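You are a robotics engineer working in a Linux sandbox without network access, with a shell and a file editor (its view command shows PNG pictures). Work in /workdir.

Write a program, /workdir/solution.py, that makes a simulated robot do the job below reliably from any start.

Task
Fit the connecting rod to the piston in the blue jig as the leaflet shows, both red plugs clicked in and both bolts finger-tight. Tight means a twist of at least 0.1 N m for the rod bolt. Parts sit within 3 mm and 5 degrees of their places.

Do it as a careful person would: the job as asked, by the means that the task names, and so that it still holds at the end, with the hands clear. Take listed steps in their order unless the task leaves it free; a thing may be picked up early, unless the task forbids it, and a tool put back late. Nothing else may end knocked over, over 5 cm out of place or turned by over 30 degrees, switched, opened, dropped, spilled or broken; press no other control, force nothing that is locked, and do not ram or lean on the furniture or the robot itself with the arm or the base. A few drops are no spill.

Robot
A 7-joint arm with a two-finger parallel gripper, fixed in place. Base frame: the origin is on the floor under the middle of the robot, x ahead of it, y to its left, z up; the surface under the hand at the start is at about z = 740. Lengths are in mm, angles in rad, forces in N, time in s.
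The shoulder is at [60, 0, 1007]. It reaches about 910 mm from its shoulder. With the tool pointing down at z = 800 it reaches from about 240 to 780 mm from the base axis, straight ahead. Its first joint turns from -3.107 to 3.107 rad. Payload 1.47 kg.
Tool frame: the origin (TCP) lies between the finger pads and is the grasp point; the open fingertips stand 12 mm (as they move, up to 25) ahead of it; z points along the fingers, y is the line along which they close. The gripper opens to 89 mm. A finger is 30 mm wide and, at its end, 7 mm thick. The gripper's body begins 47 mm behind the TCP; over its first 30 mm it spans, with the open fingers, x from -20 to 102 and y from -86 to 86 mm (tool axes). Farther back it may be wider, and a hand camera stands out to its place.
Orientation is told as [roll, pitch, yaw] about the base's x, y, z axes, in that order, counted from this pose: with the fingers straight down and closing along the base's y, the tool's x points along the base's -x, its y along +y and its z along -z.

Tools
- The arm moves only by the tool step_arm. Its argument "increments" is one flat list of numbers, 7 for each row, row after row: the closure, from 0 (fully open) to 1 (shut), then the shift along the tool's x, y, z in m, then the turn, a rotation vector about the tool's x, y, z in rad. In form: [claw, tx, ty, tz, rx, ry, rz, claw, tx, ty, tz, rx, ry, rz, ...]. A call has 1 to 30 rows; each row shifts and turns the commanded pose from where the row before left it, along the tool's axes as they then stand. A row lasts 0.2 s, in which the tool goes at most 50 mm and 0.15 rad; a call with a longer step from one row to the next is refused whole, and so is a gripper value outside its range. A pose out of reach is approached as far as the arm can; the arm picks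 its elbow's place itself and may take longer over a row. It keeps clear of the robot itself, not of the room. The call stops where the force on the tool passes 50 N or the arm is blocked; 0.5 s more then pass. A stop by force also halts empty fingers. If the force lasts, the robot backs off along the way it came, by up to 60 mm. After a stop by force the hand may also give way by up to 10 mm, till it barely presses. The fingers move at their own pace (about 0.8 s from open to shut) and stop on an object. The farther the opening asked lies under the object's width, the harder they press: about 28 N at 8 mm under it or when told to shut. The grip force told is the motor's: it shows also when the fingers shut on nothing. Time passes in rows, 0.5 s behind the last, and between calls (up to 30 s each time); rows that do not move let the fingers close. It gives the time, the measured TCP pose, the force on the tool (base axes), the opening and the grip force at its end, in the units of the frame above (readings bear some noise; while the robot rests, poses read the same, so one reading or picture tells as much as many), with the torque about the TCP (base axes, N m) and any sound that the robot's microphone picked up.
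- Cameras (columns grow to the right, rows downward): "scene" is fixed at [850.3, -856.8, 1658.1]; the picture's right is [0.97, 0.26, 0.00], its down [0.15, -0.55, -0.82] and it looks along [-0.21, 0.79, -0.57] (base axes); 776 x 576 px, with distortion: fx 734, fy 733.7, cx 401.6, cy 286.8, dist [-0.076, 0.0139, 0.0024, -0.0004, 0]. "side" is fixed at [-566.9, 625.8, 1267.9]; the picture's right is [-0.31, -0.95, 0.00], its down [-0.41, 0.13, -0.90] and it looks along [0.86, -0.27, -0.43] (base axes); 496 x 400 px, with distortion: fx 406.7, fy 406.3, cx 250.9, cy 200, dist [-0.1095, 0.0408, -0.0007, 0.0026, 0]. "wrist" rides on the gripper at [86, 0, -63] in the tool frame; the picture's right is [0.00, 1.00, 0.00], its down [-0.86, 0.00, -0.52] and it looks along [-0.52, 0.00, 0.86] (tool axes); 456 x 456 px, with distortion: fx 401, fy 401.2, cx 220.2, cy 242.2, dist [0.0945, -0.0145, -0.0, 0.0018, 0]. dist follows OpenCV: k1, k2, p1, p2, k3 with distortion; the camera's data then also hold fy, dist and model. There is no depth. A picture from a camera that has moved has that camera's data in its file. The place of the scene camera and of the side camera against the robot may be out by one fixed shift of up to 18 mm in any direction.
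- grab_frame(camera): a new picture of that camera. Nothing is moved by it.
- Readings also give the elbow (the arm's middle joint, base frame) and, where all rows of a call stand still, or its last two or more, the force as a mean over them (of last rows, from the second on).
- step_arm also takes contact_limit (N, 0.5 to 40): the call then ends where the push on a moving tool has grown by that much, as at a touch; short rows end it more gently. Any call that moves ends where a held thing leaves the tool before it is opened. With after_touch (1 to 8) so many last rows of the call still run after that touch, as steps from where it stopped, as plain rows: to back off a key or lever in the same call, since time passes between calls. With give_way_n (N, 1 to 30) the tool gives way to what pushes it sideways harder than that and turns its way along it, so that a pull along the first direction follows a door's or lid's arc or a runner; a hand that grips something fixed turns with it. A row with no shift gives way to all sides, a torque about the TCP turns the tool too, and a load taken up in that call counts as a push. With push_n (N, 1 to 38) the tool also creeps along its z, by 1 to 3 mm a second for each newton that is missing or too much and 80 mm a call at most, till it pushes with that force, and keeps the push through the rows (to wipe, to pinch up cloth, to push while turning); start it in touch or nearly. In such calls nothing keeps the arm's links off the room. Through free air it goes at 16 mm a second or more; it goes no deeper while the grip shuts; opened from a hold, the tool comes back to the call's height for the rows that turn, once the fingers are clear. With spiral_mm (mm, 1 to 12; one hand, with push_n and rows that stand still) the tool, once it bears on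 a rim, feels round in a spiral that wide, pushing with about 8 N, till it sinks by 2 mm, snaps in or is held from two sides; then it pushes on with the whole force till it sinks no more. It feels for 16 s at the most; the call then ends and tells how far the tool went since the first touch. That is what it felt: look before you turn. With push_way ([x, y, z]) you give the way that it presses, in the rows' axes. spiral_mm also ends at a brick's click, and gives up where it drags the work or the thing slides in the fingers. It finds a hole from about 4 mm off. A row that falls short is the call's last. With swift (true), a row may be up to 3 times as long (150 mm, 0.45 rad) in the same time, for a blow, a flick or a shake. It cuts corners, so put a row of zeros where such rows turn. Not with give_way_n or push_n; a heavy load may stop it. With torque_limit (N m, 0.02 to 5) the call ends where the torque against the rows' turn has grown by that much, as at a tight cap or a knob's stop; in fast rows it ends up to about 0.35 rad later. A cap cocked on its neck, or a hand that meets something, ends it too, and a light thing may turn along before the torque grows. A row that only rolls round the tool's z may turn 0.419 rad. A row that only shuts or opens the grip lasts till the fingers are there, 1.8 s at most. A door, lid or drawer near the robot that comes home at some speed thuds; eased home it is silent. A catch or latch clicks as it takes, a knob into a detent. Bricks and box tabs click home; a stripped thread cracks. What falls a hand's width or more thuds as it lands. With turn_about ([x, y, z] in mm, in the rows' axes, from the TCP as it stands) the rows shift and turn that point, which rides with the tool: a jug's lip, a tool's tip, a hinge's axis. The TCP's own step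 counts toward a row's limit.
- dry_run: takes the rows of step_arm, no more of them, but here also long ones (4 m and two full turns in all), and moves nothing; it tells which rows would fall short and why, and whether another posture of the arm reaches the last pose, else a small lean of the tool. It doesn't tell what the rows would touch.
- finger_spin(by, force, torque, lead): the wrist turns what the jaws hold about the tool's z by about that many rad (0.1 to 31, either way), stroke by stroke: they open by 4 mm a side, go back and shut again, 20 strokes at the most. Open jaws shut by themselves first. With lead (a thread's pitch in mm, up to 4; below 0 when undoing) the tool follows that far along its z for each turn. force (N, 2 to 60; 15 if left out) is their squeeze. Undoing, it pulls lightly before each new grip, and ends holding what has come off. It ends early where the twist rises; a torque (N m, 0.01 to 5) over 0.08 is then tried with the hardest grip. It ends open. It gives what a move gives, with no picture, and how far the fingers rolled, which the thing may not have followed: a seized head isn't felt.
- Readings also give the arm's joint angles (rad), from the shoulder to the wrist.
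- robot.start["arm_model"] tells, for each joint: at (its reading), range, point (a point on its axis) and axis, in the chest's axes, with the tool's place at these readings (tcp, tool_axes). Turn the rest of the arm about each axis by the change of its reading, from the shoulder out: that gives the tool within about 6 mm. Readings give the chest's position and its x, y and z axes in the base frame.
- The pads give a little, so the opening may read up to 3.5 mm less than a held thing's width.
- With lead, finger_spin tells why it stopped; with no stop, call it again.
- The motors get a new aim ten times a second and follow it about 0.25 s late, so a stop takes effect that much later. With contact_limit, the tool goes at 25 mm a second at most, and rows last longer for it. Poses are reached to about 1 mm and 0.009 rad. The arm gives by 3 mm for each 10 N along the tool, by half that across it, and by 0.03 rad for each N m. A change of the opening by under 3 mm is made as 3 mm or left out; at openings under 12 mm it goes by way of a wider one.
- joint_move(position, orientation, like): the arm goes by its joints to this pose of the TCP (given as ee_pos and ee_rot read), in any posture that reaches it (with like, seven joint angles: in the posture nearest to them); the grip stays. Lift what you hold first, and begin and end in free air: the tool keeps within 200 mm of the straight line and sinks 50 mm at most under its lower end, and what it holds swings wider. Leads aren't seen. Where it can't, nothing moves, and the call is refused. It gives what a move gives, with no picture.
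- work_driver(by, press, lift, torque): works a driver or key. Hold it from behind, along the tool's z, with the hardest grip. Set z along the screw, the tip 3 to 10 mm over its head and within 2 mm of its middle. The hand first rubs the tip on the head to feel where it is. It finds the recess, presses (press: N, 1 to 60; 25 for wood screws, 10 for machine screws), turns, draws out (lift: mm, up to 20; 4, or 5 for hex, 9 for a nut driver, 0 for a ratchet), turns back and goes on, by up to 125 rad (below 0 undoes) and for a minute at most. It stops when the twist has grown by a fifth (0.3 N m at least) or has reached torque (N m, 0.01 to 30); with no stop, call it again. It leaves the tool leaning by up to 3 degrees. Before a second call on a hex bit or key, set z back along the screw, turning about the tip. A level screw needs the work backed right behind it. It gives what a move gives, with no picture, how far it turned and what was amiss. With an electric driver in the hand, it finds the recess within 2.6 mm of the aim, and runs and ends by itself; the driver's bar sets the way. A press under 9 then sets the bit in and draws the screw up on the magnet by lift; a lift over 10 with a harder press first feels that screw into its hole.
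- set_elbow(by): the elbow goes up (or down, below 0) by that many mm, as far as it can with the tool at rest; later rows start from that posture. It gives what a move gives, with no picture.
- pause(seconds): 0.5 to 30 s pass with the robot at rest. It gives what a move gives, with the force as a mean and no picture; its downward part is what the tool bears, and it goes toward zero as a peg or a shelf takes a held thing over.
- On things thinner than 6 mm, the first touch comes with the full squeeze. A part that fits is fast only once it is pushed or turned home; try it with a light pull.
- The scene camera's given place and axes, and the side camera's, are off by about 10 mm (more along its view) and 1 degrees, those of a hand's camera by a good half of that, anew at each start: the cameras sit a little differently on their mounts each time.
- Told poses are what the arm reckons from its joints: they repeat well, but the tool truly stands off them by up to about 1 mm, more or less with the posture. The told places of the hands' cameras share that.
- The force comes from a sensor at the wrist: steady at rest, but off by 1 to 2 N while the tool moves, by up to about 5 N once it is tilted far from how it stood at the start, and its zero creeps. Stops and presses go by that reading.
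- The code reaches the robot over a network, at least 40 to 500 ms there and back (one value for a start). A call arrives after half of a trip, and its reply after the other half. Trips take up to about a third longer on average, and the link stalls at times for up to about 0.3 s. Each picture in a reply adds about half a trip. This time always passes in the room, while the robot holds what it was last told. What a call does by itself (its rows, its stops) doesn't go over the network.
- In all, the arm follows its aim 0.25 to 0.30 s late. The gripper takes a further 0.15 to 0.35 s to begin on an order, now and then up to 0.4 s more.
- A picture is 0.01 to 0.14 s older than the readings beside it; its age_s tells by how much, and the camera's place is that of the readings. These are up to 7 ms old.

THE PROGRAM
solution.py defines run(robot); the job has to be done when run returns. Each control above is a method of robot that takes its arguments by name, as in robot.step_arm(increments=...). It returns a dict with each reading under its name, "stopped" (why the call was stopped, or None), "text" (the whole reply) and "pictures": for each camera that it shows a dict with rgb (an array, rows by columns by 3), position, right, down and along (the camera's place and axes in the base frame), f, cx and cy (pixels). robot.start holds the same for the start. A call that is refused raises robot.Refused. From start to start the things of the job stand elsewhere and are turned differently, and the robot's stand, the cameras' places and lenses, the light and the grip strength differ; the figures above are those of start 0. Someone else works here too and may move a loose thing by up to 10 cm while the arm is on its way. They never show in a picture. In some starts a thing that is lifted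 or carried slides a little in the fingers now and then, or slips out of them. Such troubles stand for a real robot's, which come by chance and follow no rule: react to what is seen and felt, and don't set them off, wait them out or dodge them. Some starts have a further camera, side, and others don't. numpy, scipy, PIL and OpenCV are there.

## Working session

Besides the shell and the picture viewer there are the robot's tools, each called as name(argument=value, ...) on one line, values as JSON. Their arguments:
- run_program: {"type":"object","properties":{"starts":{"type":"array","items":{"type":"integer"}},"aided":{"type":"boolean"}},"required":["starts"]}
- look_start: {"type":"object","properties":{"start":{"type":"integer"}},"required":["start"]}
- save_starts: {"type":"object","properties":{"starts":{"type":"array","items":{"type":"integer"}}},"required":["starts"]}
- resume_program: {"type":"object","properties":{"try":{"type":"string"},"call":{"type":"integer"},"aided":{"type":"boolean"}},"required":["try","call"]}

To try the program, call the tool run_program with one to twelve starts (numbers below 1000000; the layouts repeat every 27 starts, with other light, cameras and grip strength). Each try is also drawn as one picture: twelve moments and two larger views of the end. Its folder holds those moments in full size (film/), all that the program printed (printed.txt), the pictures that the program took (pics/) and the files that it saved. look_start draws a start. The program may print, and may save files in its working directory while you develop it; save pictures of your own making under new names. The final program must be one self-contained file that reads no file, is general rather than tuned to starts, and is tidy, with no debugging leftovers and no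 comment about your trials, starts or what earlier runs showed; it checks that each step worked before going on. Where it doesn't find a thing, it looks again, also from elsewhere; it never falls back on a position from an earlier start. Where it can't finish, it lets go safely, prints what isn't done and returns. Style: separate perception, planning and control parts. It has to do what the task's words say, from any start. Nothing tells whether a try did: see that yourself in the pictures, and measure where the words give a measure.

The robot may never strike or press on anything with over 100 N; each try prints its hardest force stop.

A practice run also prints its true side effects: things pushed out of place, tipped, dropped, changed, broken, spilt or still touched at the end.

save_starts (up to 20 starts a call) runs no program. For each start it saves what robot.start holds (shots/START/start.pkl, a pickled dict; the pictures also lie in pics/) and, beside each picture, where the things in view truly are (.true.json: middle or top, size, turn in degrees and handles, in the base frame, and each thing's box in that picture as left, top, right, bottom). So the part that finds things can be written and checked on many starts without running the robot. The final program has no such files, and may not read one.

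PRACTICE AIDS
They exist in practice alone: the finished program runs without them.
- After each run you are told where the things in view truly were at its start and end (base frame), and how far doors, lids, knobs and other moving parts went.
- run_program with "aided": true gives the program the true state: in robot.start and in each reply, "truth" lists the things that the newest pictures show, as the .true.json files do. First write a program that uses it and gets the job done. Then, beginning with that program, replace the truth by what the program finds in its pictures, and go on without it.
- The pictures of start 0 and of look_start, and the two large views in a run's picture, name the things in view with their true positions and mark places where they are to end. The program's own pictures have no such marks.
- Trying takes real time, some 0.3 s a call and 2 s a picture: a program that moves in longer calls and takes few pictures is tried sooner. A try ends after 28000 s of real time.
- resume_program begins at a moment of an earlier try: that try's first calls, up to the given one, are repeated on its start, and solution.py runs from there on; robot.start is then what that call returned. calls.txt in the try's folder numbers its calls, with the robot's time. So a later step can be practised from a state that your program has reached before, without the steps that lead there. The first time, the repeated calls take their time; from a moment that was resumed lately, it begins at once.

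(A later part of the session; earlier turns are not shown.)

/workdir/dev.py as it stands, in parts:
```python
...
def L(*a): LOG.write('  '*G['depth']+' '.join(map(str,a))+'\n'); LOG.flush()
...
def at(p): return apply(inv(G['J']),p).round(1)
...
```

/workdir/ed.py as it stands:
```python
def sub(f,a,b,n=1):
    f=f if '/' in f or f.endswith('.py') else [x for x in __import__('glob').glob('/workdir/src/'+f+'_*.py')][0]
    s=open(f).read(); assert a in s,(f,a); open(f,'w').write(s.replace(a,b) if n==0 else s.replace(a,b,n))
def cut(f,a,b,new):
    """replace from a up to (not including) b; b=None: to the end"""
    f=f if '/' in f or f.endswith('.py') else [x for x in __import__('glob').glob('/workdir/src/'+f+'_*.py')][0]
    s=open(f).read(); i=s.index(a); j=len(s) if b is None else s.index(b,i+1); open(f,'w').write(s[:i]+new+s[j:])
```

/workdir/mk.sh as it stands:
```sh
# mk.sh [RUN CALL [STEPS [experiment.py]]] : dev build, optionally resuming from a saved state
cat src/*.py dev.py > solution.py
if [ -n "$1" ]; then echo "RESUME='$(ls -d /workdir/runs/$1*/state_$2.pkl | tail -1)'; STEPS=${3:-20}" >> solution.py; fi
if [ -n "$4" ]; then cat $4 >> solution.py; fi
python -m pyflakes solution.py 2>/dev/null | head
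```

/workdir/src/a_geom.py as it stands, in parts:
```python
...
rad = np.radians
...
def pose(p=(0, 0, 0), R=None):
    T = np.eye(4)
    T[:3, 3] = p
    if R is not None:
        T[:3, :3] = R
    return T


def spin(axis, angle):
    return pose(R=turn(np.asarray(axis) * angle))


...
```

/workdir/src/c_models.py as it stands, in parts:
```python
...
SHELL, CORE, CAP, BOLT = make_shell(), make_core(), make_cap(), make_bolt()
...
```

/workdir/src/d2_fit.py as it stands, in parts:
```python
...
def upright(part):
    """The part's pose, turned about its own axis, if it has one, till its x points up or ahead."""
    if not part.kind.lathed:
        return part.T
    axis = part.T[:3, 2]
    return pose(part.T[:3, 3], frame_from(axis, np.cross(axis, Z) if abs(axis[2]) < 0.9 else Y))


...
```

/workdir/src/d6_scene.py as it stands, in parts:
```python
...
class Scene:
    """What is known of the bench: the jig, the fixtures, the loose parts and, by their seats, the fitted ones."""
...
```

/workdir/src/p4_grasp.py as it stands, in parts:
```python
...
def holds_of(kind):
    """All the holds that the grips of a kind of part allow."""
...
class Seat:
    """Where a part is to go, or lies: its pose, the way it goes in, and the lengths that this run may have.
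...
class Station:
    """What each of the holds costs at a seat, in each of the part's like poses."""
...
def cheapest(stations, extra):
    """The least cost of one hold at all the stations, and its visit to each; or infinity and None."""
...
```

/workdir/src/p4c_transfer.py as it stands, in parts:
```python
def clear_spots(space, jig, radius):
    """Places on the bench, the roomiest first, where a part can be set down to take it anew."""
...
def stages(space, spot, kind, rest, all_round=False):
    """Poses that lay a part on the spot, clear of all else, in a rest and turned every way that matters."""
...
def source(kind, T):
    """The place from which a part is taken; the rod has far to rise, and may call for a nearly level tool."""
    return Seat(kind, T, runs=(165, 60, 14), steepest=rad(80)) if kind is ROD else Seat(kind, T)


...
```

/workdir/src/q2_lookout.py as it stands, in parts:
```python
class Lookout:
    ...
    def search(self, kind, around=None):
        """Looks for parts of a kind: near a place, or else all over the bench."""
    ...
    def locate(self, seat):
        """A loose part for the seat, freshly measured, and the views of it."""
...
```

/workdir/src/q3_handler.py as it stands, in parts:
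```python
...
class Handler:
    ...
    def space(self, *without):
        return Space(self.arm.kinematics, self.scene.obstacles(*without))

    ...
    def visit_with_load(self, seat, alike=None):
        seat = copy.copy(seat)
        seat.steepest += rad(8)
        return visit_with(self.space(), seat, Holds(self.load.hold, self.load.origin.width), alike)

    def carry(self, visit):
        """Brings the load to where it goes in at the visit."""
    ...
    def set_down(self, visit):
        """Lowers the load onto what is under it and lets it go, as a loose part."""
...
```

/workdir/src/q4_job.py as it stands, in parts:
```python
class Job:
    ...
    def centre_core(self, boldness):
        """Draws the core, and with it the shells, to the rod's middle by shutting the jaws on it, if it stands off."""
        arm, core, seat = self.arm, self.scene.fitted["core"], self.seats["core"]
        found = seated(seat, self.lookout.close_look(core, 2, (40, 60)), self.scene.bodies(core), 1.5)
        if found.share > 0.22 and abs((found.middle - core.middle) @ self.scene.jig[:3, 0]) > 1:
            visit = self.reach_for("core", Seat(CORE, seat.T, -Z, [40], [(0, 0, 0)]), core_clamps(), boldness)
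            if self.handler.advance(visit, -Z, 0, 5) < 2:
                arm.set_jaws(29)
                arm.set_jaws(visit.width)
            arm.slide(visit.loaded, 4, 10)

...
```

```bash
cd /workdir && cat src/p4c_transfer.py src/p5_seats.py; sed -n 85,249p src/c_models.py; cat t68.py
```

```text
def clear_spots(space, jig, radius):
    """Places on the bench, the roomiest first, where a part can be set down to take it anew."""
    places = grid(span(-300, 560, 20), span(BENCH[0, 1] + max(radius + 10, 45), BENCH[1, 1] - 70, 15), [0])
    spots, things = apply(jig, places), [body for body in space.bodies if body.mesh is not ROOM]

    def room_at(height, cap):
        return np.min([body.mesh.distance(apply(inv(body.T), spots + Z * height), cap) for body in things], axis=0)

    reach = np.linalg.norm((spots - space.kinematics.shoulder)[:, :2], axis=1)
    merit = (room_at(15, 70) / 70 + np.minimum(room_at(130, 170), WALL - places[:, 1]) / 170 - np.abs(reach - 470) / 250
             + np.minimum(places[:, 1] - BENCH[0, 1], 100) / 120 + np.minimum(BENCH[1, 0] - places[:, 0], 150) / 200)
    merit[room_at(8, 80) < min(radius, 50) + 10] = -np.inf
    while np.isfinite(merit.max()):
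        spot = spots[np.argmax(merit)]
        yield spot
        merit[np.linalg.norm(spots - spot, axis=1) < 90] = -np.inf


def stages(space, spot, kind, rest, all_round=False):
    """Poses that lay a part on the spot, clear of all else, in a rest and turned every way that matters."""
    skin = load_of(kind, np.eye(4))
    for yaw in span(0, 330, 30):
        if all_round or abs(rest[2, 2]) < 0.99 or yaw < (1 if kind.lathed else 180):
            T = spin(Z, rad(yaw)) @ rest
            T = shifted(T, spot - [*apply(T, kind.mesh.middle)[:2], apply(T, kind.mesh.corners)[:, 2].min()])
            if skin.clearance(shifted(T, 6 * Z)[None], space.bodies, 5)[0] > 4:
                yield T


def source(kind, T):
    """The place from which a part is taken; the rod has far to rise, and may call for a nearly level tool."""
    return Seat(kind, T, runs=(165, 60, 14), steepest=rad(80)) if kind is ROD else Seat(kind, T)


class Transfer:
    """Plans how a part gets to its seat.

    A plan is the visit that picks the part up and the seat to bring it to: its own, or one on the bench
    from which it can be taken in a better way. The bolder the plan, the more the choice is left to chance.
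    """

    REGRASP_COST, TIPPING_COST, DEAD_END_COST = 2.0, 8.0, 30.0

    def __init__(self, space, jig, part, seat, boldness):
        self.space, self.jig, self.part, self.boldness, self.holds = space, jig, part, boldness, holds_of(part.kind)
        self.spots = list(itertools.islice(clear_spots(space, jig, part.mesh.radius), 4))
        self.place = self._station(seat)
        self.to_place = self.holds.cost + self.place.least
        self.has_way_in = np.isfinite(self.to_place.min())

    def _station(self, seat):
        station = Station(self.space, seat, self.holds)
        station.cost += self.boldness * DICE.random((self.holds.family.max() + 1, len(station.alike)))[self.holds.family]
        return station

    def by_grips(self):
        """A plan with the grips that are known for the kind of part, or None."""
        kind, holds = self.part.kind, self.holds
        pick = self._station(source(kind, upright(self.part)))
        best, visits = cheapest([pick, self.place], holds.cost)
        plan, to_pick = visits and (visits[0], self.place.seat), holds.cost + pick.least
        if not np.isfinite(to_pick.min()) or best < self.REGRASP_COST + 0.5 * to_pick.min() + self.to_place.min():
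            return plan
        if plan and kind is ROD:
            return plan
        first = Station(self.space, pick.seat, holds[holds.best_of_each_family(to_pick)])
        cost, staged = self._by_way_of_bench(first, self._lays_at_rest, best, self._few(self.to_place))
        if cost > self.DEAD_END_COST and not kind.lathed:
            first = Station(self.space, pick.seat, holds[np.isfinite(to_pick)])
            staged = self._by_way_of_bench(first, self._lays_at_rest, cost, self._in_two_steps)[1] or staged
        return staged or plan

    def anyhow(self):
        """A plan with any hold that gets the part out of a tight place, or None."""
        part, holds = self.part, rough_holds(self.space, self.part)
        if not len(holds):
            return None
        pick = Seat(part.kind, part.T, runs=(45, 14, 5), options=[(0, 4, 0)], steepest=rad(100))
        first = Station(self.space, pick, holds, AS_IT_IS)
        cost, staged = self._by_way_of_bench(first, self._lays_as_it_is, np.inf, self._few(self.to_place))
        if cost > self.DEAD_END_COST and not part.kind.lathed:
            staged = self._by_way_of_bench(first, self._lays_as_it_is, cost, self._in_two_steps)[1] or staged
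        return staged

    def _lays_at_rest(self, spot):
        """Seats on the spot at which the part may be let go, each with the pose in which it comes to rest."""
        space, kind = self.space, self.part.kind
        spreads = ((13, 0), (7, 0.6), (4, 1.2))
        options = [(drop, spread, 0.15 * drop + extra) for drop in kind.drops for spread, extra in spreads]
        lays = [(Seat(kind, T, options=options), T) for rest in kind.rests for T in stages(space, spot, kind, rest)]
        if kind.tipped is not None:
            options = [(0, spread, self.TIPPING_COST + extra) for spread, extra in spreads]
            lays += [(Seat(kind, T @ kind.tipped, options=options), T)
                     for T in stages(space, spot, kind, kind.rests[0], True) if self._has_room_to_rock(T)]
        return lays

    def _has_room_to_rock(self, T):
        kind = self.part.kind
        ends = T @ np.array([kind.tipped, inv(kind.tipped)])
        return (in_box(apply(inv(self.jig), ends[:, :3, 3])[:, :2], BENCH[0] + 45, BENCH[1] - 45).all()
                and load_of(kind, np.eye(4)).clearance(shifted(ends, 6 * Z), self.space.bodies, 5).min() > 4)

    def _lays_as_it_is(self, spot):
        kind, options = self.part.kind, [(0, 4, 0), (3, 4, 1), (7, 4, 2)]
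        return [(Seat(kind, T, options=options, steepest=rad(100)), T)
                for T in stages(self.space, spot, kind, pose(R=self.part.T[:3, :3]), True)]

    def _few(self, costs):
        """The best hold of each family, at these costs."""
        return Holds(self.holds.T, self.holds.width, costs)[self.holds.best_of_each_family(costs)]

    def _from_stage(self, T, holds):
        """The least cost of taking the part from where it is laid at T, and on to its seat, with one of the holds."""
        return self.REGRASP_COST + np.min(Station(self.space, source(self.part.kind, T), holds).least + holds.cost)

    def _in_two_steps(self):
        """The holds, with their costs, that bring the part to its seat at once or by way of the bench."""
        holds, costs, direct = self.holds, self.to_place, self._few(self.to_place)
        for seat, T in (lay for spot in self.spots[:2] for lay in self._lays_at_rest(spot)):
            onward = self._from_stage(T, direct)
            if np.isfinite(onward):
                costs = np.minimum(costs, onward + 0.5 * (holds.cost + Station(self.space, seat, holds).least))
        return Holds(holds.T, holds.width, costs)[np.isfinite(costs)]

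    def _by_way_of_bench(self, first, lays, best, second):
        """The cost and the plan with a hold of the first station, a lay and a second hold; or best and None."""
        plan = None
        for spot in self.spots:
            for seat, T in lays(spot):
                there = Station(self.space, seat, first.holds, first.alike)
                if np.isfinite(there.least).any():
                    dead_end = self.DEAD_END_COST if T[2, :3] @ upright(self.part)[2, :3] > 0.9 else np.inf
                    onward = min(self._from_stage(T, second), dead_end) + self.boldness * DICE.random()
                    if onward + 0.5 * np.min(there.least + first.least + first.holds.cost) < best:
                        cost, visits = cheapest([first, there], first.holds.cost)
                        if onward + 0.5 * cost < best:
                            best, plan = onward + 0.5 * cost, (visits[0], seat)
            if best < second.cost.min() + 7 or len(second) > 400 and best < self.DEAD_END_COST:
                break
        return best, plan
def assembly(jig):
    """The seats of all parts in the leaflet's order, each with its name."""
    def at(x, y, z, turned=np.eye(4)):
        return jig @ pose((x, y, z)) @ turned

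    def letting_go(gaps, cost_per_mm):
        return [(gap, spread, gap * cost_per_mm + extra) for gap in gaps for spread, extra in ((8, 0), (4, 0.4))]

    right, level_tool = jig[:3, 0], rad(92)
    holes = (("rear", BOLT_SPAN), ("front", -BOLT_SPAN))
    return {
        "rod": Seat(ROD, at(0, 0, SPLIT_HEIGHT), -Z, (155, 60), letting_go([0], 0)),
        "pin": Seat(PIN, at(0, 0, PIN_HEIGHT, Z_TO_X), right, [80], letting_go([27, 32, 37, 42], 0.04)),
        "right plug": Seat(PLUG, at(PISTON_FLAT, 0, PIN_HEIGHT, HALF_TURN @ Z_TO_X), -right, (31, 19),
                           letting_go([0], 0), level_tool),
        "left plug": Seat(PLUG, at(-PISTON_FLAT, 0, PIN_HEIGHT, Z_TO_X), right, [32], letting_go([0], 0), level_tool),
        **{f"{side} sleeve": Seat(SLEEVE, at(0, y, SPLIT_HEIGHT + 0.8), -Z, [24], letting_go([0, 1.5, 3], 0.2), level_tool)
           for side, y in holes},
        "lower shell": Seat(SHELL, at(0, 0, SPLIT_HEIGHT, UPSIDE_DOWN), -Z, [42], letting_go([3, 5, 7, 9, 11], 0.2) + letting_go([14], 0.4)),
        "core": Seat(CORE, at(0, 0, SPLIT_HEIGHT, Z_TO_X), -Z, [42], letting_go([0], 0)),
        "upper shell": Seat(SHELL, at(0, 0, SPLIT_HEIGHT), -Z, [40], letting_go([6.5, 8.5, 10.5, 12.5], 0.12) + letting_go([14, 15.5, 17.5], 0.25)),
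        "cap": Seat(CAP, at(0, 0, SPLIT_HEIGHT), -Z, [40], letting_go([0, 1.5, 3], 0.25)),
        **{f"{side} bolt": Seat(BOLT, at(0, y, SPLIT_HEIGHT + CAP_BOSS), -Z, [48], letting_go([8, 13, 18, 23], 0.03),
                                level_tool) for side, y in holes},
    }


def edge_on(point, tilt, opening):
    """The tool, tilted about y, with the fingertips' edge that is away from the camera on the point."""
    R = frame_from((math.sin(tilt), 0, -math.cos(tilt)), Y)
    return pose(point - R @ [-15.4 * bool(tilt), 0, fingertip(opening)], R)


def pin_pushes():
    """Poses, in the pin's frame, in which the fingertips push on its left end and fit into the piston's bore."""
    return Holds([inv(Z_TO_X) @ spin(X, rad(lean)) @ edge_on((-32, 0, -3), rad(35), 6) for lean in span(-75, 75, 15)], 6)


def shell_presses(side):
    """Poses, in the lower shell's frame, in which the fingertips straddle a sleeve and bear on the shell's end there.

    The better ones lean a little, as the ends of a level shell lie just under the split face.
    """
    turns = [frame_from((0, side * lean, -1), across) for lean in (0.14, 0) for across in (X, -X)]
    return Holds([UPSIDE_DOWN @ pose(side * 27 * Y - R[:, 2] * fingertip(16.5), R) for R in turns], 16.5, (0, 0, 2, 2))


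def bolt_turns(space, seat):
    """Poses, in a bolt's frame, with the jaws round its head, the best with the wrist's roll in mid range."""
    holds = Holds([spin(Z, rad(yaw)) @ edge_on((0, 0, 7.8), 0, 13) for yaw in span(0, 345, 15)], 22)
    q, costs = space.postures(seat.T @ holds.T)
    return Holds(holds.T, 22, 0.5 * np.abs(q[:, 6]))[np.isfinite(costs)]


def core_clamps():
    """Poses, in the core's frame, with the jaws round both its flanges."""
    return Holds([inv(Z_TO_X) @ spin(Z, rad(yaw)) @ edge_on((0, 0, 10), 0, 32) for yaw in (90, -90)], 44)



class Grip:
    """A family of ways to hold a part, all with the jaws closing along the same line.

    The pads should cover `need` of the contact points; `toward` is the tool's way at no tilt.
    Slides and depths tell how far beside and past the anchor the fingertips may stand, `margin` how
    far they have to keep off the part's wider pieces, and `reserve` how far it should be able to slide.
    """

    def __init__(self, width, across, toward, anchor, contacts, need, tilts, slides, depths,
                 cost=0.0, centring=0.01, margin=0.0, reserve=0.0):
        self.width, self.across, self.toward, self.anchor = width, across, toward, np.array(anchor, float)
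        self.contacts, self.need, self.cost, self.centring, self.margin = contacts, need, cost, centring, margin
        self.tilts, self.slides, self.depths, self.reserve = rad(np.array(tilts, float)), slides, depths, reserve


class Kind:
    """A kind of loose part: its shape, the turns that leave it alike, its rests and its grips.

    A lathed part may be turned about its z at will; `rolls` are those of such turns that look different.
    `drops` are the heights over the bench at which it may be let go without tumbling,
    `leans` are the ways, besides its rests, in which it may be found after a fall, and
    `tipped` is a pose, relative to its first rest, from which it falls into that rest by itself.
    """

    def __init__(self, name, mesh, colour, rests, grips, lathed=False, reversible=False, rolls=(0,), drops=(0,),
                 leans=(), tipped=None):
        self.name, self.mesh, self.colour, self.grips, self.lathed = name, mesh, colour, grips, lathed
        self.rolls, self.drops, self.leans, self.tipped = [spin(Z, rad(roll)) for roll in rolls], drops, leans, tipped
        self.rests = [shifted(T, -Z * apply(T, mesh.corners)[:, 2].min()) for T in rests]
        turns = [spin(Z, a) for a in np.arange(24) * np.pi / 12] if lathed else [np.eye(4), HALF_TURN]
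        self.alike = np.array(turns + [T @ UPSIDE_DOWN for T in turns if reversible])
        self.skin = thinned(mesh.points, 5)

    def misfit(self, T, goal):
        """How far, in mm and rad, the part at T is from the goal."""
        D = inv(goal) @ T
        angles = [angle_between(D[:3, 2], S[:3, 2]) if self.lathed else gap(D, S)[1] for S in self.alike]
        return np.linalg.norm(apply(D, self.mesh.middle) - self.mesh.middle), min(angles)

    def lies(self):
        """The different ways to lie on a level top, or to lean on something, with the middle over the origin."""
        found, yaws = [], [spin(Z, rad(yaw)) for yaw in span(0, 359, 15 if self.mesh.radius < 32 else 10)]
        for T in (yaw @ rest for rest in self.rests for yaw in yaws):
            if all(self.misfit(T, other)[1] > 0.05 for other in found):
                found.append(T)
        found += [yaw @ lean for lean in self.leans for yaw in yaws]
        return [shifted(T, [*-apply(T, self.mesh.middle)[:2], -apply(T, self.mesh.corners)[:, 2].min()]) for T in found]


def on_axis(z0, z1):
    return grid([0], [0], np.arange(z0, z1 + 0.1))


def on_face(mesh, x, limit=46):
    points = grid([x], np.arange(-limit, limit + 1), np.arange(-35, 36))
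    return points[mesh.distance(points, 1) < -0.2] * [0, 1, 1]


def span(start, stop, step):
    return np.arange(start, stop + step / 2, step)


def make_rod():
    shank = [(-9.3, -120), (9.3, -120), (13.8, -42), (20, -28), (-20, -28), (-13.8, -42)]
    mesh = Mesh([half_bearing(25.4).at(UPSIDE_DOWN), prism(shank, -7.7, 7.7),
                 tube(13.9, 18.2, -12, 12, 32).at(pose((0, 0, PIN_HEIGHT - SPLIT_HEIGHT)) @ Z_TO_X)],
                [hole_mark((0, y, 0), 6.2) for y in (-BOLT_SPAN, BOLT_SPAN)])
    grips = [Grip(24, X, -Z, (0, 0, -30), on_face(mesh, 11), 160, span(-40, 40, 10), span(-12, 12, 4),
                  span(0, 9, 1.5), centring=0.15),
             Grip(27.5, Y, -X, (0, 0, -62), grid(span(-6, 6, 2), [0], span(-75, -47, 2)), 60, span(-60, 30, 15),
                  span(-16, 16, 4), span(2, 14, 3), 2.5),
             Grip(24.5, Y, -X, (0, 0, -90), grid(span(-6, 6, 2), [0], span(-103, -75, 2)), 60, span(-60, 30, 15),
                  span(-12, 12, 4), span(2, 14, 3), 4.5)]
    leans = [spin(Y, rad(90 - rise)) @ spin(Z, rad(roll))
             for roll, rise in ((0, 9), (0, -9), (25, 6), (-25, 6), (55, 11), (-55, 11), (90, 14))]
    return Kind("rod", mesh, "grey", [Z_TO_X], grips, leans=leans)


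def make_pin():
    grips = [Grip(27.4, Y, -X, (0, 0, 0), on_axis(-30, 30), 16, span(-50, 50, 10), span(0, 30, 5), span(4, 28, 4))]
    return Kind("pin", Mesh([tube(7.5, 13.72, -32, 32, 32, 1.45)]), "grey", [Z_TO_X, np.eye(4)], grips, True, True)


def make_plug():
    profile = [(0, -20), (7, -20), (7.75, -19.2), (7.75, -2.6), (16.45, -2.6), (16.45, 0), (12.85, 0), (12.85, 6),
               (12.1, 6.8), (7.2, 6.8), (7.2, 23.5), (5.5, 26), (0, 26)]
    grips = [Grip(15.5, Y, -X, (0, 0, -11), on_axis(-19, -4), 13, [*span(-90, -15, 15), *span(-7, 35, 7)],
                  span(-20, 20, 2), span(3, 15, 3))]
    rests = [spin(Y, rad(69)), spin(Y, rad(116)), np.eye(4)]
    return Kind("plug", Mesh([lathe(profile, 32)], spacing=1.5), "red", rests, grips, True)


def make_sleeve():
    mesh = Mesh([tube(4.25, 6, -8, 8, 24, 0.6)], spacing=1.5)
    grips = [Grip(12, Y, -Z, (0, 0, 4), on_axis(-7, 7), 5, span(0, 90, 15), span(-18, 18, 3), span(1.5, 10.5, 1.5))]
    return Kind("sleeve", mesh, "grey", [np.eye(4), Z_TO_X], grips, True, True)


def make_shell():
    mesh = Mesh([prism(arc(26.4, 0, np.pi, 16) + arc(24.4, np.pi, 0, 16), -11.85, 11.85)])
    bow = np.array([(0, *p) for p in arc(25.4, 0, np.pi, 80)])
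    grips = [Grip(23.7, X, -Z, (0, 0, 25.4), bow, 14, span(-45, 45, 15), span(-12, 12, 6), span(3, 13, 2), reserve=8),
             Grip(23.7, X, -Z, (0, 0, 25.4), bow, 14, span(135, 225, 15), span(-24, 24, 6), span(-5, 5, 1), reserve=8),
             Grip(52.8, Y, -Z, (0, 0, 1), grid(span(-11, 11, 2), [0], (1, 4)), 10, span(-180, 165, 15), span(-15, 15, 5),
                  (-0.5, 2, 6, 10), 1.0, reserve=10)]
    return Kind("shell", mesh, "copper", [UPSIDE_DOWN, np.eye(4), Z_TO_X], grips, drops=(0, 14, 19),
                tipped=pose((0, 41, 0)) @ spin(X, np.pi / 2))


def make_core():
    profile = [(0, -16), (28, -16), (28, -13.7), (24.15, -13.7), (24.15, 13.7), (28, 13.7), (28, 16), (0, 16)]
    disc = np.array([(*p, 0) for p in grid(span(-27, 27, 3), span(-27, 27, 3)) if np.hypot(*p) < 27])
    grips = [Grip(32, Z, -X, (0, 0, 0), disc, 70, [0], [0], span(-12, 8, 4)),
             Grip(56, Y, -Z, (0, 0, 0), grid([0], [0], (-14.7, 14.7)), 2, span(0, 60, 15), span(-12, 12, 4),
                  span(0, 16, 4), 1.0)]
    return Kind("core", Mesh([lathe(profile, 32)]), "yellow", [Z_TO_X, np.eye(4)], grips, True, True)


def make_cap():
    mesh = Mesh([half_bearing(CAP_BOSS)], [hole_mark((0, y, CAP_BOSS), 4.4) for y in (-BOLT_SPAN, BOLT_SPAN)])
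    grips = [Grip(24, X, -Z, (0, 0, 30), on_face(mesh, 11, 30), 70, span(-50, 50, 10), span(-12, 12, 3),
                  span(0, 9, 1.5)),
             Grip(12.2, Z, -X, (0, 0, 27.8), grid(span(-11, 11, 2), (-12, 0, 12), [27.8]), 22, [0], [0], (4, 7, 10), 1.0)]
    return Kind("cap", mesh, "grey", [np.eye(4), Z_TO_X], grips,
                tipped=pose(12 * X) @ spin(Y, rad(28)) @ pose(-12 * X))


def make_bolt():
    shank = [(0, -37), (2.8, -37), (3.6, -36.2), (3.6, 0), (8.3, 0), (8.3, 1.5), (0, 1.5)]
    mesh = Mesh([lathe(shank, 20), lathe([(0, 1.5), (7.5, 1.5), (7.5, 12), (0, 12)], 6)], spacing=1.5)
    grips = [Grip(13.6, Y, -Z, (0, 0, 7.5), on_axis(3, 11), 6, span(0, 90, 15), span(-18, 18, 1.5), span(1.5, 7.5, 2),
                  margin=1.3),
             Grip(7.3, Y, -X, (0, 0, -17), on_axis(-36, -2), 20, span(-45, 45, 15), span(-6, 6, 3), span(3, 12, 1.5),
                  margin=1.3)]
    return Kind("bolt", mesh, "grey", [spin(Y, rad(82.6)), UPSIDE_DOWN], grips, True, rolls=(0, 20, 40), drops=(0, 5))


ROD, PIN, PLUG, SLEEVE = make_rod(), make_pin(), make_plug(), make_sleeve()
SHELL, CORE, CAP, BOLT = make_shell(), make_core(), make_cap(), make_bolt()
STOCK = {ROD: 1, PIN: 1, PLUG: 2, SLEEVE: 2, SHELL: 2, CORE: 1, CAP: 1, BOLT: 2}


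class Part(Body):
    """A part at a pose, with the share of its edges that pictures have borne out, and whether it lies on a top."""

    def __init__(self, kind, T, share=0.0, lying=False):
        super().__init__(kind.mesh, T)
        self.kind, self.share, self.lying, self.length = kind, share, lying, 0.0


def fingertip(opening):
    """How far the fingertips stand ahead of the TCP."""
    return math.sqrt(55 ** 2 - (opening / 2 - 9) ** 2) - 30


PAD_GIVE = 2.6
FINGER = Mesh([prism([(0, -50), (22, -50), (12.5, -43), (12.5, -18), (7.2, -17), (7.2, 0), (0, 0)], -15.4, 15.4)])


def fingers(tool, opening):
    return [Body(FINGER, tool @ side @ pose((0, opening / 2, fingertip(opening)))) for side in (np.eye(4), HALF_TURN)]


from lib import *
# awkward rests at a clear spot: is there a plan?
for st in map(int,sys.argv[2:]):
  for what in sys.argv[1].split(','):
    name={'rod':'rod','cap':'cap','arch':'lower shell'}[what]
    jig,space,part,seat=state_at(st,name); kind=seat.kind
    R={'rod':ROD.leans[-1],'cap':Z_TO_X,'arch':np.eye(4)}[what]
    spots=list(itertools.islice(clear_spots(space,jig,60),3))
    T=spin(Z,DICE.uniform(0,6.3))@R; T=shifted(T,spots[st%len(spots)]-[*apply(T,kind.mesh.middle)[:2],apply(T,kind.mesh.corners)[:,2].min()])
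    p=Part(kind,T,.5,True); t=time.time(); tr=Transfer(space,jig,p,seat,0); r=tr.by_grips(); how='grips'
    if r is None: r=tr.anyhow(); how='rough'
    o='None'
    if r:
        v,goal=r; o='%s %s w %.0f -> '%(how,desc(v.tool,jig),v.width)
        w=visit_with(space,goal,Holds(v.hold,v.width),AS_IT_IS if how=='rough' else None)
        o+='seat' if goal is seat else 'stage %s z%s onward %.1f'%(apply(inv(jig),goal.T[:3,3]).round(),(jig[:3,:3].T@goal.T[:3,2]).round(2),min(tr._from_stage(goal.T,tr._in_two_steps),99))
        o+=' '+(desc(w.tool,jig)+' op %.0f'%w.opening if w else 'no visit')
    print(st,what,apply(inv(jig),p.middle).round(),o,'%.0fs'%(time.time()-t),flush=True)
```

```bash
cd /workdir && for r in 061_start113 061_start116 060_start111 060_start112; do echo $r; grep -n "== lower shell\|== cap\|confirm True shell\|confirm True cap" runs/$r/log.txt | cut -c1-150 | head -8; done; grep -n "def restore" -A22 lib.py; sed -n 95,170p src/p4_grasp.py
```

```text
061_start113
18:    confirm True cap [ 379.7 -100.     0.8] lying 0.56 by 0.3 mm 0.1 deg [c168 p44]
22:    confirm True shell [374.4 110.2   0.7] lying 0.57 by 0.2 mm 0.4 deg [c168 p44]
23:    confirm True shell [299.9 -11.5  34.9] lying 0.54 by 0.2 mm 0.1 deg [c168 p44]
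39:    confirm True cap [ 380.1 -100.1    0.7] lying 0.58 by 0.4 mm 0.1 deg [c251 p64]
43:    confirm True shell [374.2 109.9   0.7] lying 0.57 by 0.3 mm 0.0 deg [c251 p64]
44:    confirm True shell [299.8 -11.6  34.9] lying 0.51 by 0.1 mm 0.3 deg [c251 p64]
121:== lower shell 0.0 [c491 p109] clock 956 real 913 cpu 231
122:  confirm True shell [300.1 -11.3  34.8] lying 0.66 by 0.5 mm 0.2 deg [c498 p111]
061_start116
35:      confirm True cap [410.3  83.1   0.1] lying 0.54 by 5.1 mm 4.3 deg [c213 p50]
36:      confirm True shell [401.8  49.    0.2] lying 0.59 by 0.4 mm 0.1 deg [c213 p50]
142:== lower shell 0.0 [c555 p108] clock 1408 real 2885 cpu 1704
143:  confirm True shell [148.1 -99.4  26.5] lying 0.65 by 0.1 mm 0.2 deg [c562 p110]
167:  confirm True shell [401.8  49.1   0.2] lying 0.57 by 0.1 mm 0.1 deg [c636 p126]
177:== cap 0.0 [c662 p131] clock 1594 real 3017 cpu 1715
181:  confirm True cap [407.3  89.8   0.1] lying 0.52 by 0.0 mm 0.1 deg [c701 p141]
190:== cap 0.5 [c718 p143] clock 1688 real 3078 cpu 1723
060_start111
79:== lower shell 0.0 [c302 p63] clock 599 real 639 cpu 123
80:  confirm True shell [ 171.  -151.3   26.5] lying 0.69 by 0.3 mm 0.0 deg [c312 p65]
116:  confirm True shell [390.4  60.5  -0.3] lying 0.64 by 0.4 mm 0.1 deg [c438 p88]
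127:== cap 0.0 [c464 p93] clock 895 real 871 cpu 137
128:  confirm True cap [431.9 -56.6   0.3] lying 0.66 by 0.2 mm 0.1 deg [c473 p95]
060_start112
80:== lower shell 0.0 [c304 p63] clock 611 real 717 cpu 160
81:  confirm True shell [ 126.3 -137.7   26.3] lying 0.66 by 0.3 mm 0.4 deg [c313 p65]
106:  confirm True shell [365.2 -33.2  -0.2] lying 0.64 by 0.4 mm 0.0 deg [c386 p82]
117:== cap 0.0 [c413 p87] clock 788 real 885 cpu 169
118:  confirm True cap [453.9 -96.4  -0.4] lying 0.69 by 0.2 mm 0.0 deg [c420 p89]
55:def restore(run,call):
56-    S=pickle.load(open(sorted(glob.glob(f'/workdir/runs/{run}*/state_{call}.pkl'))[-1],'rb'))['state']; s=Scene(S['jig']); s.white=S['white']
57-    s.fixtures={k:Body(MESHES[k.split()[0]],T) for k,T in S['fixtures'].items()}; s.loose=[Part(KINDS[p[0]],*p[1:]) for p in S['loose']]; s.fitted={k:Part(KINDS[p[0]],*p[1:]) for k,p in S['fitted'].items()}
58-    return Kinematics(S['start']),s
59-def nearest_piece(bodies,T,op,J):
60-    o=[]
61-    for nm,b in zip(('blades','links','body','camera','wrist'),[blades(op),*bulk(op)]):
62-        P=apply(T,b.centres); D=np.array([x.mesh.distance(apply(inv(x.T),P),80)-b.radii for x in bodies]); i,j=np.unravel_index(D.argmin(),D.shape)
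63-        o.append('%s %.1f ball %s r%d at %s'%(nm,D.min(),b.centres[j].round(),b.radii[j],apply(inv(J),P[j]).round()))
64-    return '\n'.join(o)
        for width in np.unique(widths):
            for number, (gap, spread, extra) in enumerate(seat.options):
                index = np.flatnonzero(possible & (widths == width) & (cost > extra + 0.3))
                found = extra + self._crowding(poses[index], gap, float(width), float(min(width + spread, 88)))
                better = found < cost[index]
                cost[index[better]], self.option[index[better]] = found[better], number
        poses[:, :3, 3] -= np.array(seat.options)[self.option, :1] * seat.way
        index = np.flatnonzero(np.isfinite(cost))
        self.q = np.zeros((len(poses), 7))
        self.q[index], strain = space.postures(poses[index])
        cost[index] += strain
        if seat.runs[0] > 100:
            ends = poses[index]
            ends[:, :3, 3] -= seat.runs[0] * seat.way
            q, reached = space.kinematics.refine(ends, self.q[index])
            cost[index] += 1.5 * (~reached | ~space.kinematics.within_limits(q) | (space.of_arm(q, 5) < 3))
        cost += 0.6 * tilt + 0.35 * tilt ** 2 + 0.6 * np.abs(poses[:, 2, 1])
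        self.poses, self.cost = poses, cost.reshape(len(holds), len(self.alike)) + np.reshape(seat.bias, (-1, 1))

    def _crowding(self, poses, gap, width, opening):
        cost, blade, body, runs = np.zeros(len(poses)), self.space.of_blades, self.space.of_bulk, self.seat.runs
        for clearance, back, jaws, least, ample, weight in (
                (blade, gap, opening, 0.6, 2.5, 0.25), (body, gap, opening, 2.4, 10, 0.07), (blade, gap, width, 0.6, 2.5, 0.2),
                (body, max(runs[-1], gap), width, 2.4, 8, 0.05), (body, runs[0], width, -np.inf, 5, 0.2)):
            index = np.flatnonzero(np.isfinite(cost))
            there = poses[index]
            there[:, :3, 3] -= back * self.seat.way
            found = clearance(there, jaws, ample)
            cost[index] += np.where(found > least, weight * (ample - found), np.inf)
        return cost

    @property
    def least(self):
        return self.cost.min(1)

    def visit(self, h):
        """The cheapest visit with hold h; None if its way in or out is barred, and then it is struck off."""
        variant = int(np.argmin(self.cost[h]))
        i = h * len(self.alike) + variant
        seat, tool, q, width = self.seat, self.poses[i], self.q[i], float(self.holds.width[h])
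        gap, spread, _ = seat.options[self.option[i]]
        opening = min(width + spread, 88)

        def first_free(space, jaws, shifts):
            ends = ((shifted(tool, by), space.line(q, tool, shifted(tool, by), jaws, least=1.5)) for by in shifts)
            return next((end for end in ends if end[1] is not None), None)

        loaded = first_free(self.space, width, [-seat.way * max(run - gap, 5) for run in seat.runs])
        beside = Space(self.space.kinematics, [*self.space.bodies, Body(seat.kind.mesh, seat.short(gap))])
        empty = loaded and first_free(beside if spread else self.space, opening,
                                      [way * length for length in (45, 22, 9) for way in (-tool[:3, 2], -seat.way, Z)])
        if empty:
            return Visit(self.alike[variant] @ self.holds.T[h], width, opening, gap, (tool, q), loaded, empty)
        self.cost[h, variant] = np.inf
        return None


def cheapest(stations, extra):
    """The least cost of one hold at all the stations, and its visit to each; or infinity and None."""
    for _ in range(120):
        total = extra + sum(station.least for station in stations)
        if not np.isfinite(total).any():
            break
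        h = int(np.argmin(total))
        visits = [station.visit(h) for station in stations]
        if all(visits):
            return total[h], visits
    return np.inf, None


def visit_with(space, seat, holds, alike=None):
    """The cheapest visit to the seat with any of the holds, or None."""
    _, visits = cheapest([Station(space, seat, holds, alike)], holds.cost)
    return visits and visits[0]
```

```bash
cd /workdir && cat > e_tip.py <<'E'
def experiment(job):
    h,s=job.handler,job.scene
    cap=[p for p in s.loose if p.kind is CAP][0]; space=h.space(cap)
    done=False
    for spot in itertools.islice(clear_spots(space,s.jig,70),1,4):
        for T in stages(space,spot,CAP,np.eye(4),True):
            seat=Seat(CAP,T@pose(12*X)@spin(Y,rad(44))@pose(-12*X),options=[(6,13,0),(6,7,.5)],steepest=rad(80))
            pick=Station(space,source(CAP,upright(cap)),holds_of(CAP)); c,v=cheapest([pick,Station(space,seat,holds_of(CAP))],holds_of(CAP).cost)
            if v:
                part,views=job.lookout.locate(job.seats['cap']); h.pick(part,views,v[0]); h.set_down(h.carry(h.visit_with_load(seat))); done=True; break
        if done: break
    L('cap laid',done)
    c0=Scene.candidates; n=[]
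    def cand(s,seat):
        r=c0(s,seat)
        if seat.kind is SHELL and len(n)<2: n.append(1); return r[::-1]
        return r
    Scene.candidates=cand
E
sh mk.sh 060_start112 304 4 e_tip.py
```

```text
(no output)
```

resume_program(try="060_start112", call=304, aided=true)

```text
start 112: the program ran to its end; ended at 1057 s after 237 calls; force stops 0; side effects: none; picture: runs/066_start112/film.png
truly, at the start (base frame, mm): connecting rod middle [461.0, -188.0, 831.0], turned -99.0 degrees; rod bearing cap middle [390.0, -494.0, 757.0], turned -19.0 degrees; bare piston middle [486.0, -40.0, 790.0], turned -90.0 degrees; gudgeon pin middle [463.0, 96.0, 761.0], turned 112.0 degrees; bearing shell middle [348.0, -166.0, 753.0], turned -69.0 degrees; bearing shell middle [453.0, -405.0, 753.0], turned -68.0 degrees; yellow transit core middle [552.0, -481.0, 768.0], turned 63.0 degrees; dowel sleeve middle [549.0, 57.0, 748.0], turned -148.0 degrees; dowel sleeve middle [528.0, 104.0, 756.0], turned 123.0 degrees; red pin plug middle [447.0, 174.0, 767.0], turned 79.0 degrees; red pin plug middle [411.0, -304.0, 767.0], turned 81.0 degrees; rod bolt middle [358.0, 25.0, 747.0], turned -61.0 degrees; orange rod stand middle [471.0, -189.0, 816.0], turned -99.0 degrees; narrow parts board middle [501.0, -310.0, 753.0], turned -92.0 degrees
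truly, at the end (base frame, mm): connecting rod middle [486.0, -39.0, 859.0], turned -90.0 degrees; rod bearing cap middle [486.0, -39.0, 953.0], turned 91.0 degrees; bare piston middle [486.0, -40.0, 790.0], turned -90.0 degrees; gudgeon pin middle [486.0, -40.0, 801.0], turned 90.0 degrees; bearing shell middle [486.0, -39.0, 923.0], turned 90.0 degrees; bearing shell middle [486.0, -41.0, 949.0], turned 90.0 degrees; yellow transit core middle [486.0, -40.0, 935.0], turned 90.0 degrees; dowel sleeve middle [450.0, -39.0, 937.0], turned 88.0 degrees; dowel sleeve middle [522.0, -39.0, 937.0], turned 70.0 degrees; red pin plug middle [486.0, -3.0, 801.0], turned -180.0 degrees; red pin plug middle [486.0, -77.0, 801.0], turned 0.0 degrees; rod bolt middle [358.0, 25.0, 747.0], turned -61.0 degrees; orange rod stand middle [471.0, -189.0, 816.0], turned -99.0 degrees; wide parts board middle [467.0, 175.0, 759.0], turned -94.0 degrees
left []
```

```bash
cd /workdir && grep -v "^      confirm" runs/066_start112/log.txt | cut -c1-190 | head -110
```

```text
confirm True cap [453.8 -96.4  -0.2] lying 0.65 by 0.4 mm 0.0 deg [c311 p1]
picked op 24.0 refit 0.7 mm 0.0 deg [c323 p3]
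carried [544.7 -31.6  42.3] tilt 57 lean -44 cam -150 gap 6 op 37.0 [c325 p3]
advanced short -0.1 [544.1 -32.   42.3] F[ 0.2  0.1 -1. ] op 24.0  [c327 p3]
left [537.7 -26.8  47.4] F[ 0.2 -0.3  0.7] op 36.8  [c329 p3]
cap laid True
== lower shell 0.0 [c329 p3] clock 652 real 421 cpu 2
  confirm True shell [365.4 -33.2  -0.3] lying 0.63 by 0.2 mm 0.1 deg [c339 p5]
  plan ('[365.4 -33.1  41. ] tilt 0 lean 0 cam -68', 'w 23.7 op 37', 'STAGE [380. -67.   0.]') 41s
  picked op 23.6 refit 0.7 mm 0.1 deg [c349 p7]
  carried [380.7 -67.   41.7] tilt 0 lean 0 cam 0 gap 0 op 36.7 [c350 p7]
  touch 4 [381.3 -67.   41.3] F[-0.1 -0.6  1.2] op 23.6 the force on the tool changed by as much as w to go 4.7 [c352 p7]
  advanced short -0.4 [381.3 -67.   41.3] F[-0.1 -0.6  1.2] op 23.6 the force on the tool changed by as much as w [c352 p7]
  left [380.6 -67.3  86.4] F[-0.1 -0.1  0.5] op 37.2  [c354 p7]
  confirm True shell [ 125.9 -137.8   26.1] lying 0.67 by 0.2 mm 0.1 deg [c363 p9]
  plan ('[ 128.1 -143.4   25.6] tilt 0 lean 0 cam -69', 'w 23.7 op 37', '') 5s
  picked op 23.6 refit 0.2 mm 0.1 deg [c371 p11]
  carried [  0.    5.8 206.7] tilt 0 lean 0 cam 90 gap 11 op 31.7 [c375 p11]
  pads 0.68 [-0.4 -0.5] 0.0 deg true [-1. -0. -1.] tilt 0 p12
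  jig seen [0.1 0.6 1.6]
  TILT 180 slide g [c378 p12]
  touch 4 [ -0.4   6.3 204.1] F[ 0.2 -0.8  0.6] op 23.6 the force on the tool changed by as much as w to go 10.3 [c379 p12]
  advanced short -3.7 [ -0.4   6.3 204.1] F[ 0.2 -0.8  0.6] op 23.6 the force on the tool changed by as much as w [c379 p12]
  left [ -0.7   6.2 250.5] F[-0.2 -0.1  0.6] op 32.0  [c381 p12]
  check 0.68 [ 0.1 -0.4 -0.2] r[1.2 0.1 0.4] true [-1.  0. -0.] tilt 1 [c387 p14]
  ROLL 1.3 true [-1.  0. -0.] tilt 1 0s [c387 p14]
  jig seen [0.1 0.  0.6]
  advanced short -3.1 [ -0.3  23.1 220.4] F[-0.3 -3.3  7.3] op 16.8  [c393 p15]
  check 0.68 [-0.2 -0.6 -0.3] r[-0.4  0.1  0.1] true [-1.  1.  0.] tilt 0 [c400 p17]
  ROLL -0.4 true [-1.  0. -0.] tilt 0 0s [c400 p17]
== core 0.0 [c400 p17] clock 823 real 603 cpu 62
  confirm True core [440.6  65.5  27.6] lying 0.50 by 0.3 mm 0.1 deg [c408 p19]
  plan ('[437.7  59.8  51.3] tilt 15 lean -0 cam 63', 'w 32.0 op 45', '') 0s
  picked op 32.0 refit 0.3 mm 0.0 deg [c418 p21]
  carried [  0.    0.3 220.7] tilt 0 lean 0 cam 90 gap 0 op 40.0 [c420 p21]
  pads 0.34 [-0.4 -0.3] -0.0 deg true [ 1.  0. -1.] tilt 15 p22
  jig seen [0.  0.4 1.6]
  advanced short -1.7 [  1.4   1.2 220.4] F[-0.2 -2.1  2.7] op 32.0  [c424 p22]
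  left [  1.5   1.6 265.1] F[0.4 0.  0.7] op 40.0  [c426 p22]
  check 0.49 [0.6 0.1 0. ] r[-0.  -0.3  0.6] true [ 0.  0. -1.] tilt 14 [c432 p24]
  check 0.49 [ 0.7 -0.1  0.2] r[-0.  -0.2  0.6] true [ 0.  0. -2.] tilt 14 [c438 p26]
== upper shell 0.0 [c438 p26] clock 881 real 648 cpu 65
  confirm True shell [380.6 -67.4  -0.3] lying 0.61 by 0.4 mm 0.3 deg [c445 p28]
  plan ('[380.7 -67.4  41.1] tilt 0 lean 0 cam -0', 'w 23.7 op 37', '') 0s
  picked op 23.6 refit 0.5 mm 0.1 deg [c455 p30]
  carried [  0.    0.4 251.1] tilt 0 lean 0 cam 90 gap 14 op 31.7 [c457 p30]
  pads 0.65 [-0.6 -0.5] 0.1 deg true [-1. -0. -2.] tilt 180 p31
  jig seen [0.1 0.3 1.2]
  advanced short -0.2 [ -0.5   1.6 251.7] F[ 0.2 -0.3  0.4] op 23.6  [c461 p31]
  TILT 1 rest set_jaws [c462 p31]
  left [ -0.4   1.3 296.7] F[-0.2 -0.1  0.6] op 32.0  [c463 p31]
  check 0.59 [ 2.4 -0.2 -0.3] r[-2.8  1.  -0.2] true [-2. -0. -0.] tilt 179 [c469 p33]
== cap 0.0 [c469 p33] clock 930 real 691 cpu 68
  confirm False cap [559.4 -58.9   8.2] z[-0.    0.69  0.72] 1.00 by 0.0 mm 0.0 deg [c477 p35]
  search cap [559.4 -47.1  20.5]
    review 6 new: cap [560.3 -62.5  -0.4] lying 0.64 doubts [[327.0, 110.0], [324.0, 47.0], [327.0, 86.0]] lacking [] 9s [c497 p41]
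  confirm True cap [560.2 -62.8  -0.4] lying 0.64 by 0.3 mm 0.0 deg [c503 p43]
  plan ('[557.3 -63.   51.5] tilt 0 lean -0 cam 3', 'w 24.0 op 37', '') 0s
  picked op 24.0 refit 0.4 mm 0.0 deg [c512 p45]
  carried [  0.   -2.6 249.8] tilt 0 lean 0 cam 90 gap 1.5 op 32.0 [c515 p45]
  pads 0.66 [-0.6 -0.4] 0.2 deg true [-1.  0. -0.] tilt 0 p46
  jig seen [ 0.3 -0.   0.8]
  touch 4 [  0.2  -1.9 256.7] F[-0.5 -0.4 -1.5] op 24.0 the force on the tool changed by as much as w to go 11.0 [c519 p46]
  advanced short 6.5 [  0.2  -1.9 256.7] F[-0.5 -0.4 -1.5] op 24.0 the force on the tool changed by as much as w [c519 p46]
  TILT 0 feel_in g [c520 p46]
  spiral 5 3 moved [-2.  -0.1 -8.4] [ -1.8  -2.  248.3] F[-0.   0.   3.3] op 24.0  [c520 p46]
  pads 0.60 [-0.1 -0. ] -0.4 deg true [-2.  0. -1.] tilt 0 p47
  left [ -3.2  -0.9 290.8] F[-0.3 -0.3  0.7] op 31.6  [c524 p47]
  check 0.66 [-1.   0.2  0.3] r[0.  0.  0.5] true [-1.  0. -1.] tilt 0 [c531 p49]
  check 0.67 [ 0.1 -0.3 -0.4] r[ 0.  -0.2 -0.3] true [-1.  1. -1.] tilt 13 [c538 p51]
FINAL pin [-1  0  0]/3; lower shell [-2  0  0]/0; core [-1  0 -1]/13; upper shell [-3  0  0]/180;
end [c540 p51] clock 1057 real 860 cpu 81
```

```bash
cd /workdir && cat > e_tip.py <<'E'
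def experiment(job):
    h,s=job.handler,job.scene
    cap=[p for p in s.loose if p.kind is CAP][0]; space=h.space(cap)
    done=False
    for ang,drop in ((70,30),(62,25),(55,22),(50,22)):
      for spot in itertools.islice(clear_spots(space,s.jig,70),1,4):
        for T in stages(space,spot,CAP,np.eye(4),True):
            if at(T[:3,3])[0]>500: continue
            seat=Seat(CAP,T@pose(12*X)@spin(Y,rad(ang))@pose(-12*X),options=[(drop,25,0),(drop,13,.5)],steepest=rad(85))
            pick=Station(space,source(CAP,upright(cap)),holds_of(CAP)); c,v=cheapest([pick,Station(space,seat,holds_of(CAP))],holds_of(CAP).cost)
            if v:
                part,views=job.lookout.locate(job.seats['cap']); h.pick(part,views,v[0]); h.set_down(h.carry(h.visit_with_load(seat))); done=True; break
        if done: break
      if done: break
    L('cap laid',done,ang); job.lookout.search(None,s.loose[-1].middle)
    c0=Scene.candidates
    def cand(s,seat):
        r=c0(s,seat)
        if seat is job.seats['lower shell']: r=[p for p in r if p.T[2,2]>-.5] or r
        return r
    Scene.candidates=cand
E
python - <<'E'
from ed import *
sub('q4','@ self.scene.jig[:3, 0]) > 1:','@ self.scene.jig[:3, 0]) > 0.8:')
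E
sh mk.sh 060_start112 304 4 e_tip.py
```

```text
(no output)
```

resume_program(try="060_start112", call=304, aided=true)

```text
start 112: the program ran to its end; ended at 3462 s after 926 calls; force stops 0; side effects: none; picture: runs/067_start112/film.png
truly, at the start (base frame, mm): connecting rod middle [461.0, -188.0, 831.0], turned -99.0 degrees; rod bearing cap middle [390.0, -494.0, 757.0], turned -19.0 degrees; bare piston middle [486.0, -40.0, 790.0], turned -90.0 degrees; gudgeon pin middle [463.0, 96.0, 761.0], turned 112.0 degrees; bearing shell middle [348.0, -166.0, 753.0], turned -69.0 degrees; bearing shell middle [453.0, -405.0, 753.0], turned -68.0 degrees; yellow transit core middle [552.0, -481.0, 768.0], turned 63.0 degrees; dowel sleeve middle [549.0, 57.0, 748.0], turned -148.0 degrees; dowel sleeve middle [528.0, 104.0, 756.0], turned 123.0 degrees; red pin plug middle [447.0, 174.0, 767.0], turned 79.0 degrees; red pin plug middle [411.0, -304.0, 767.0], turned 81.0 degrees; rod bolt middle [358.0, 25.0, 747.0], turned -61.0 degrees; orange rod stand middle [471.0, -189.0, 816.0], turned -99.0 degrees; narrow parts board middle [501.0, -310.0, 753.0], turned -92.0 degrees
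truly, at the end (base frame, mm): connecting rod middle [486.0, -40.0, 859.0], turned -90.0 degrees; rod bearing cap middle [490.0, -540.0, 757.0], turned 81.0 degrees; bare piston middle [486.0, -40.0, 790.0], turned -90.0 degrees; bearing shell middle [348.0, -166.0, 753.0], turned -69.0 degrees; bearing shell middle [373.0, -500.0, 753.0], turned 60.0 degrees; yellow transit core middle [552.0, -481.0, 768.0], turned 63.0 degrees; dowel sleeve middle [449.0, -41.0, 937.0], turned 33.0 degrees; dowel sleeve middle [522.0, -41.0, 937.0], turned 33.0 degrees; red pin plug middle [486.0, -3.0, 801.0], turned -180.0 degrees; red pin plug middle [486.0, -77.0, 801.0], turned 0.0 degrees; rod bolt middle [358.0, 25.0, 747.0], turned -61.0 degrees; orange rod stand middle [471.0, -189.0, 816.0], turned -99.0 degrees; wide parts board middle [467.0, 175.0, 759.0], turned -94.0 degrees
lower shell: no good hold on the shell was found
lower shell: no good hold on the shell was found
lower shell: no good hold on the shell was found
lower shell: no good hold on the shell was found
lower shell: no good hold on the shell was found
lower shell: no good hold on the shell was found
lower shell: no good hold on the shell was found
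left ['lower shell', 'core', 'upper shell', 'cap']
```

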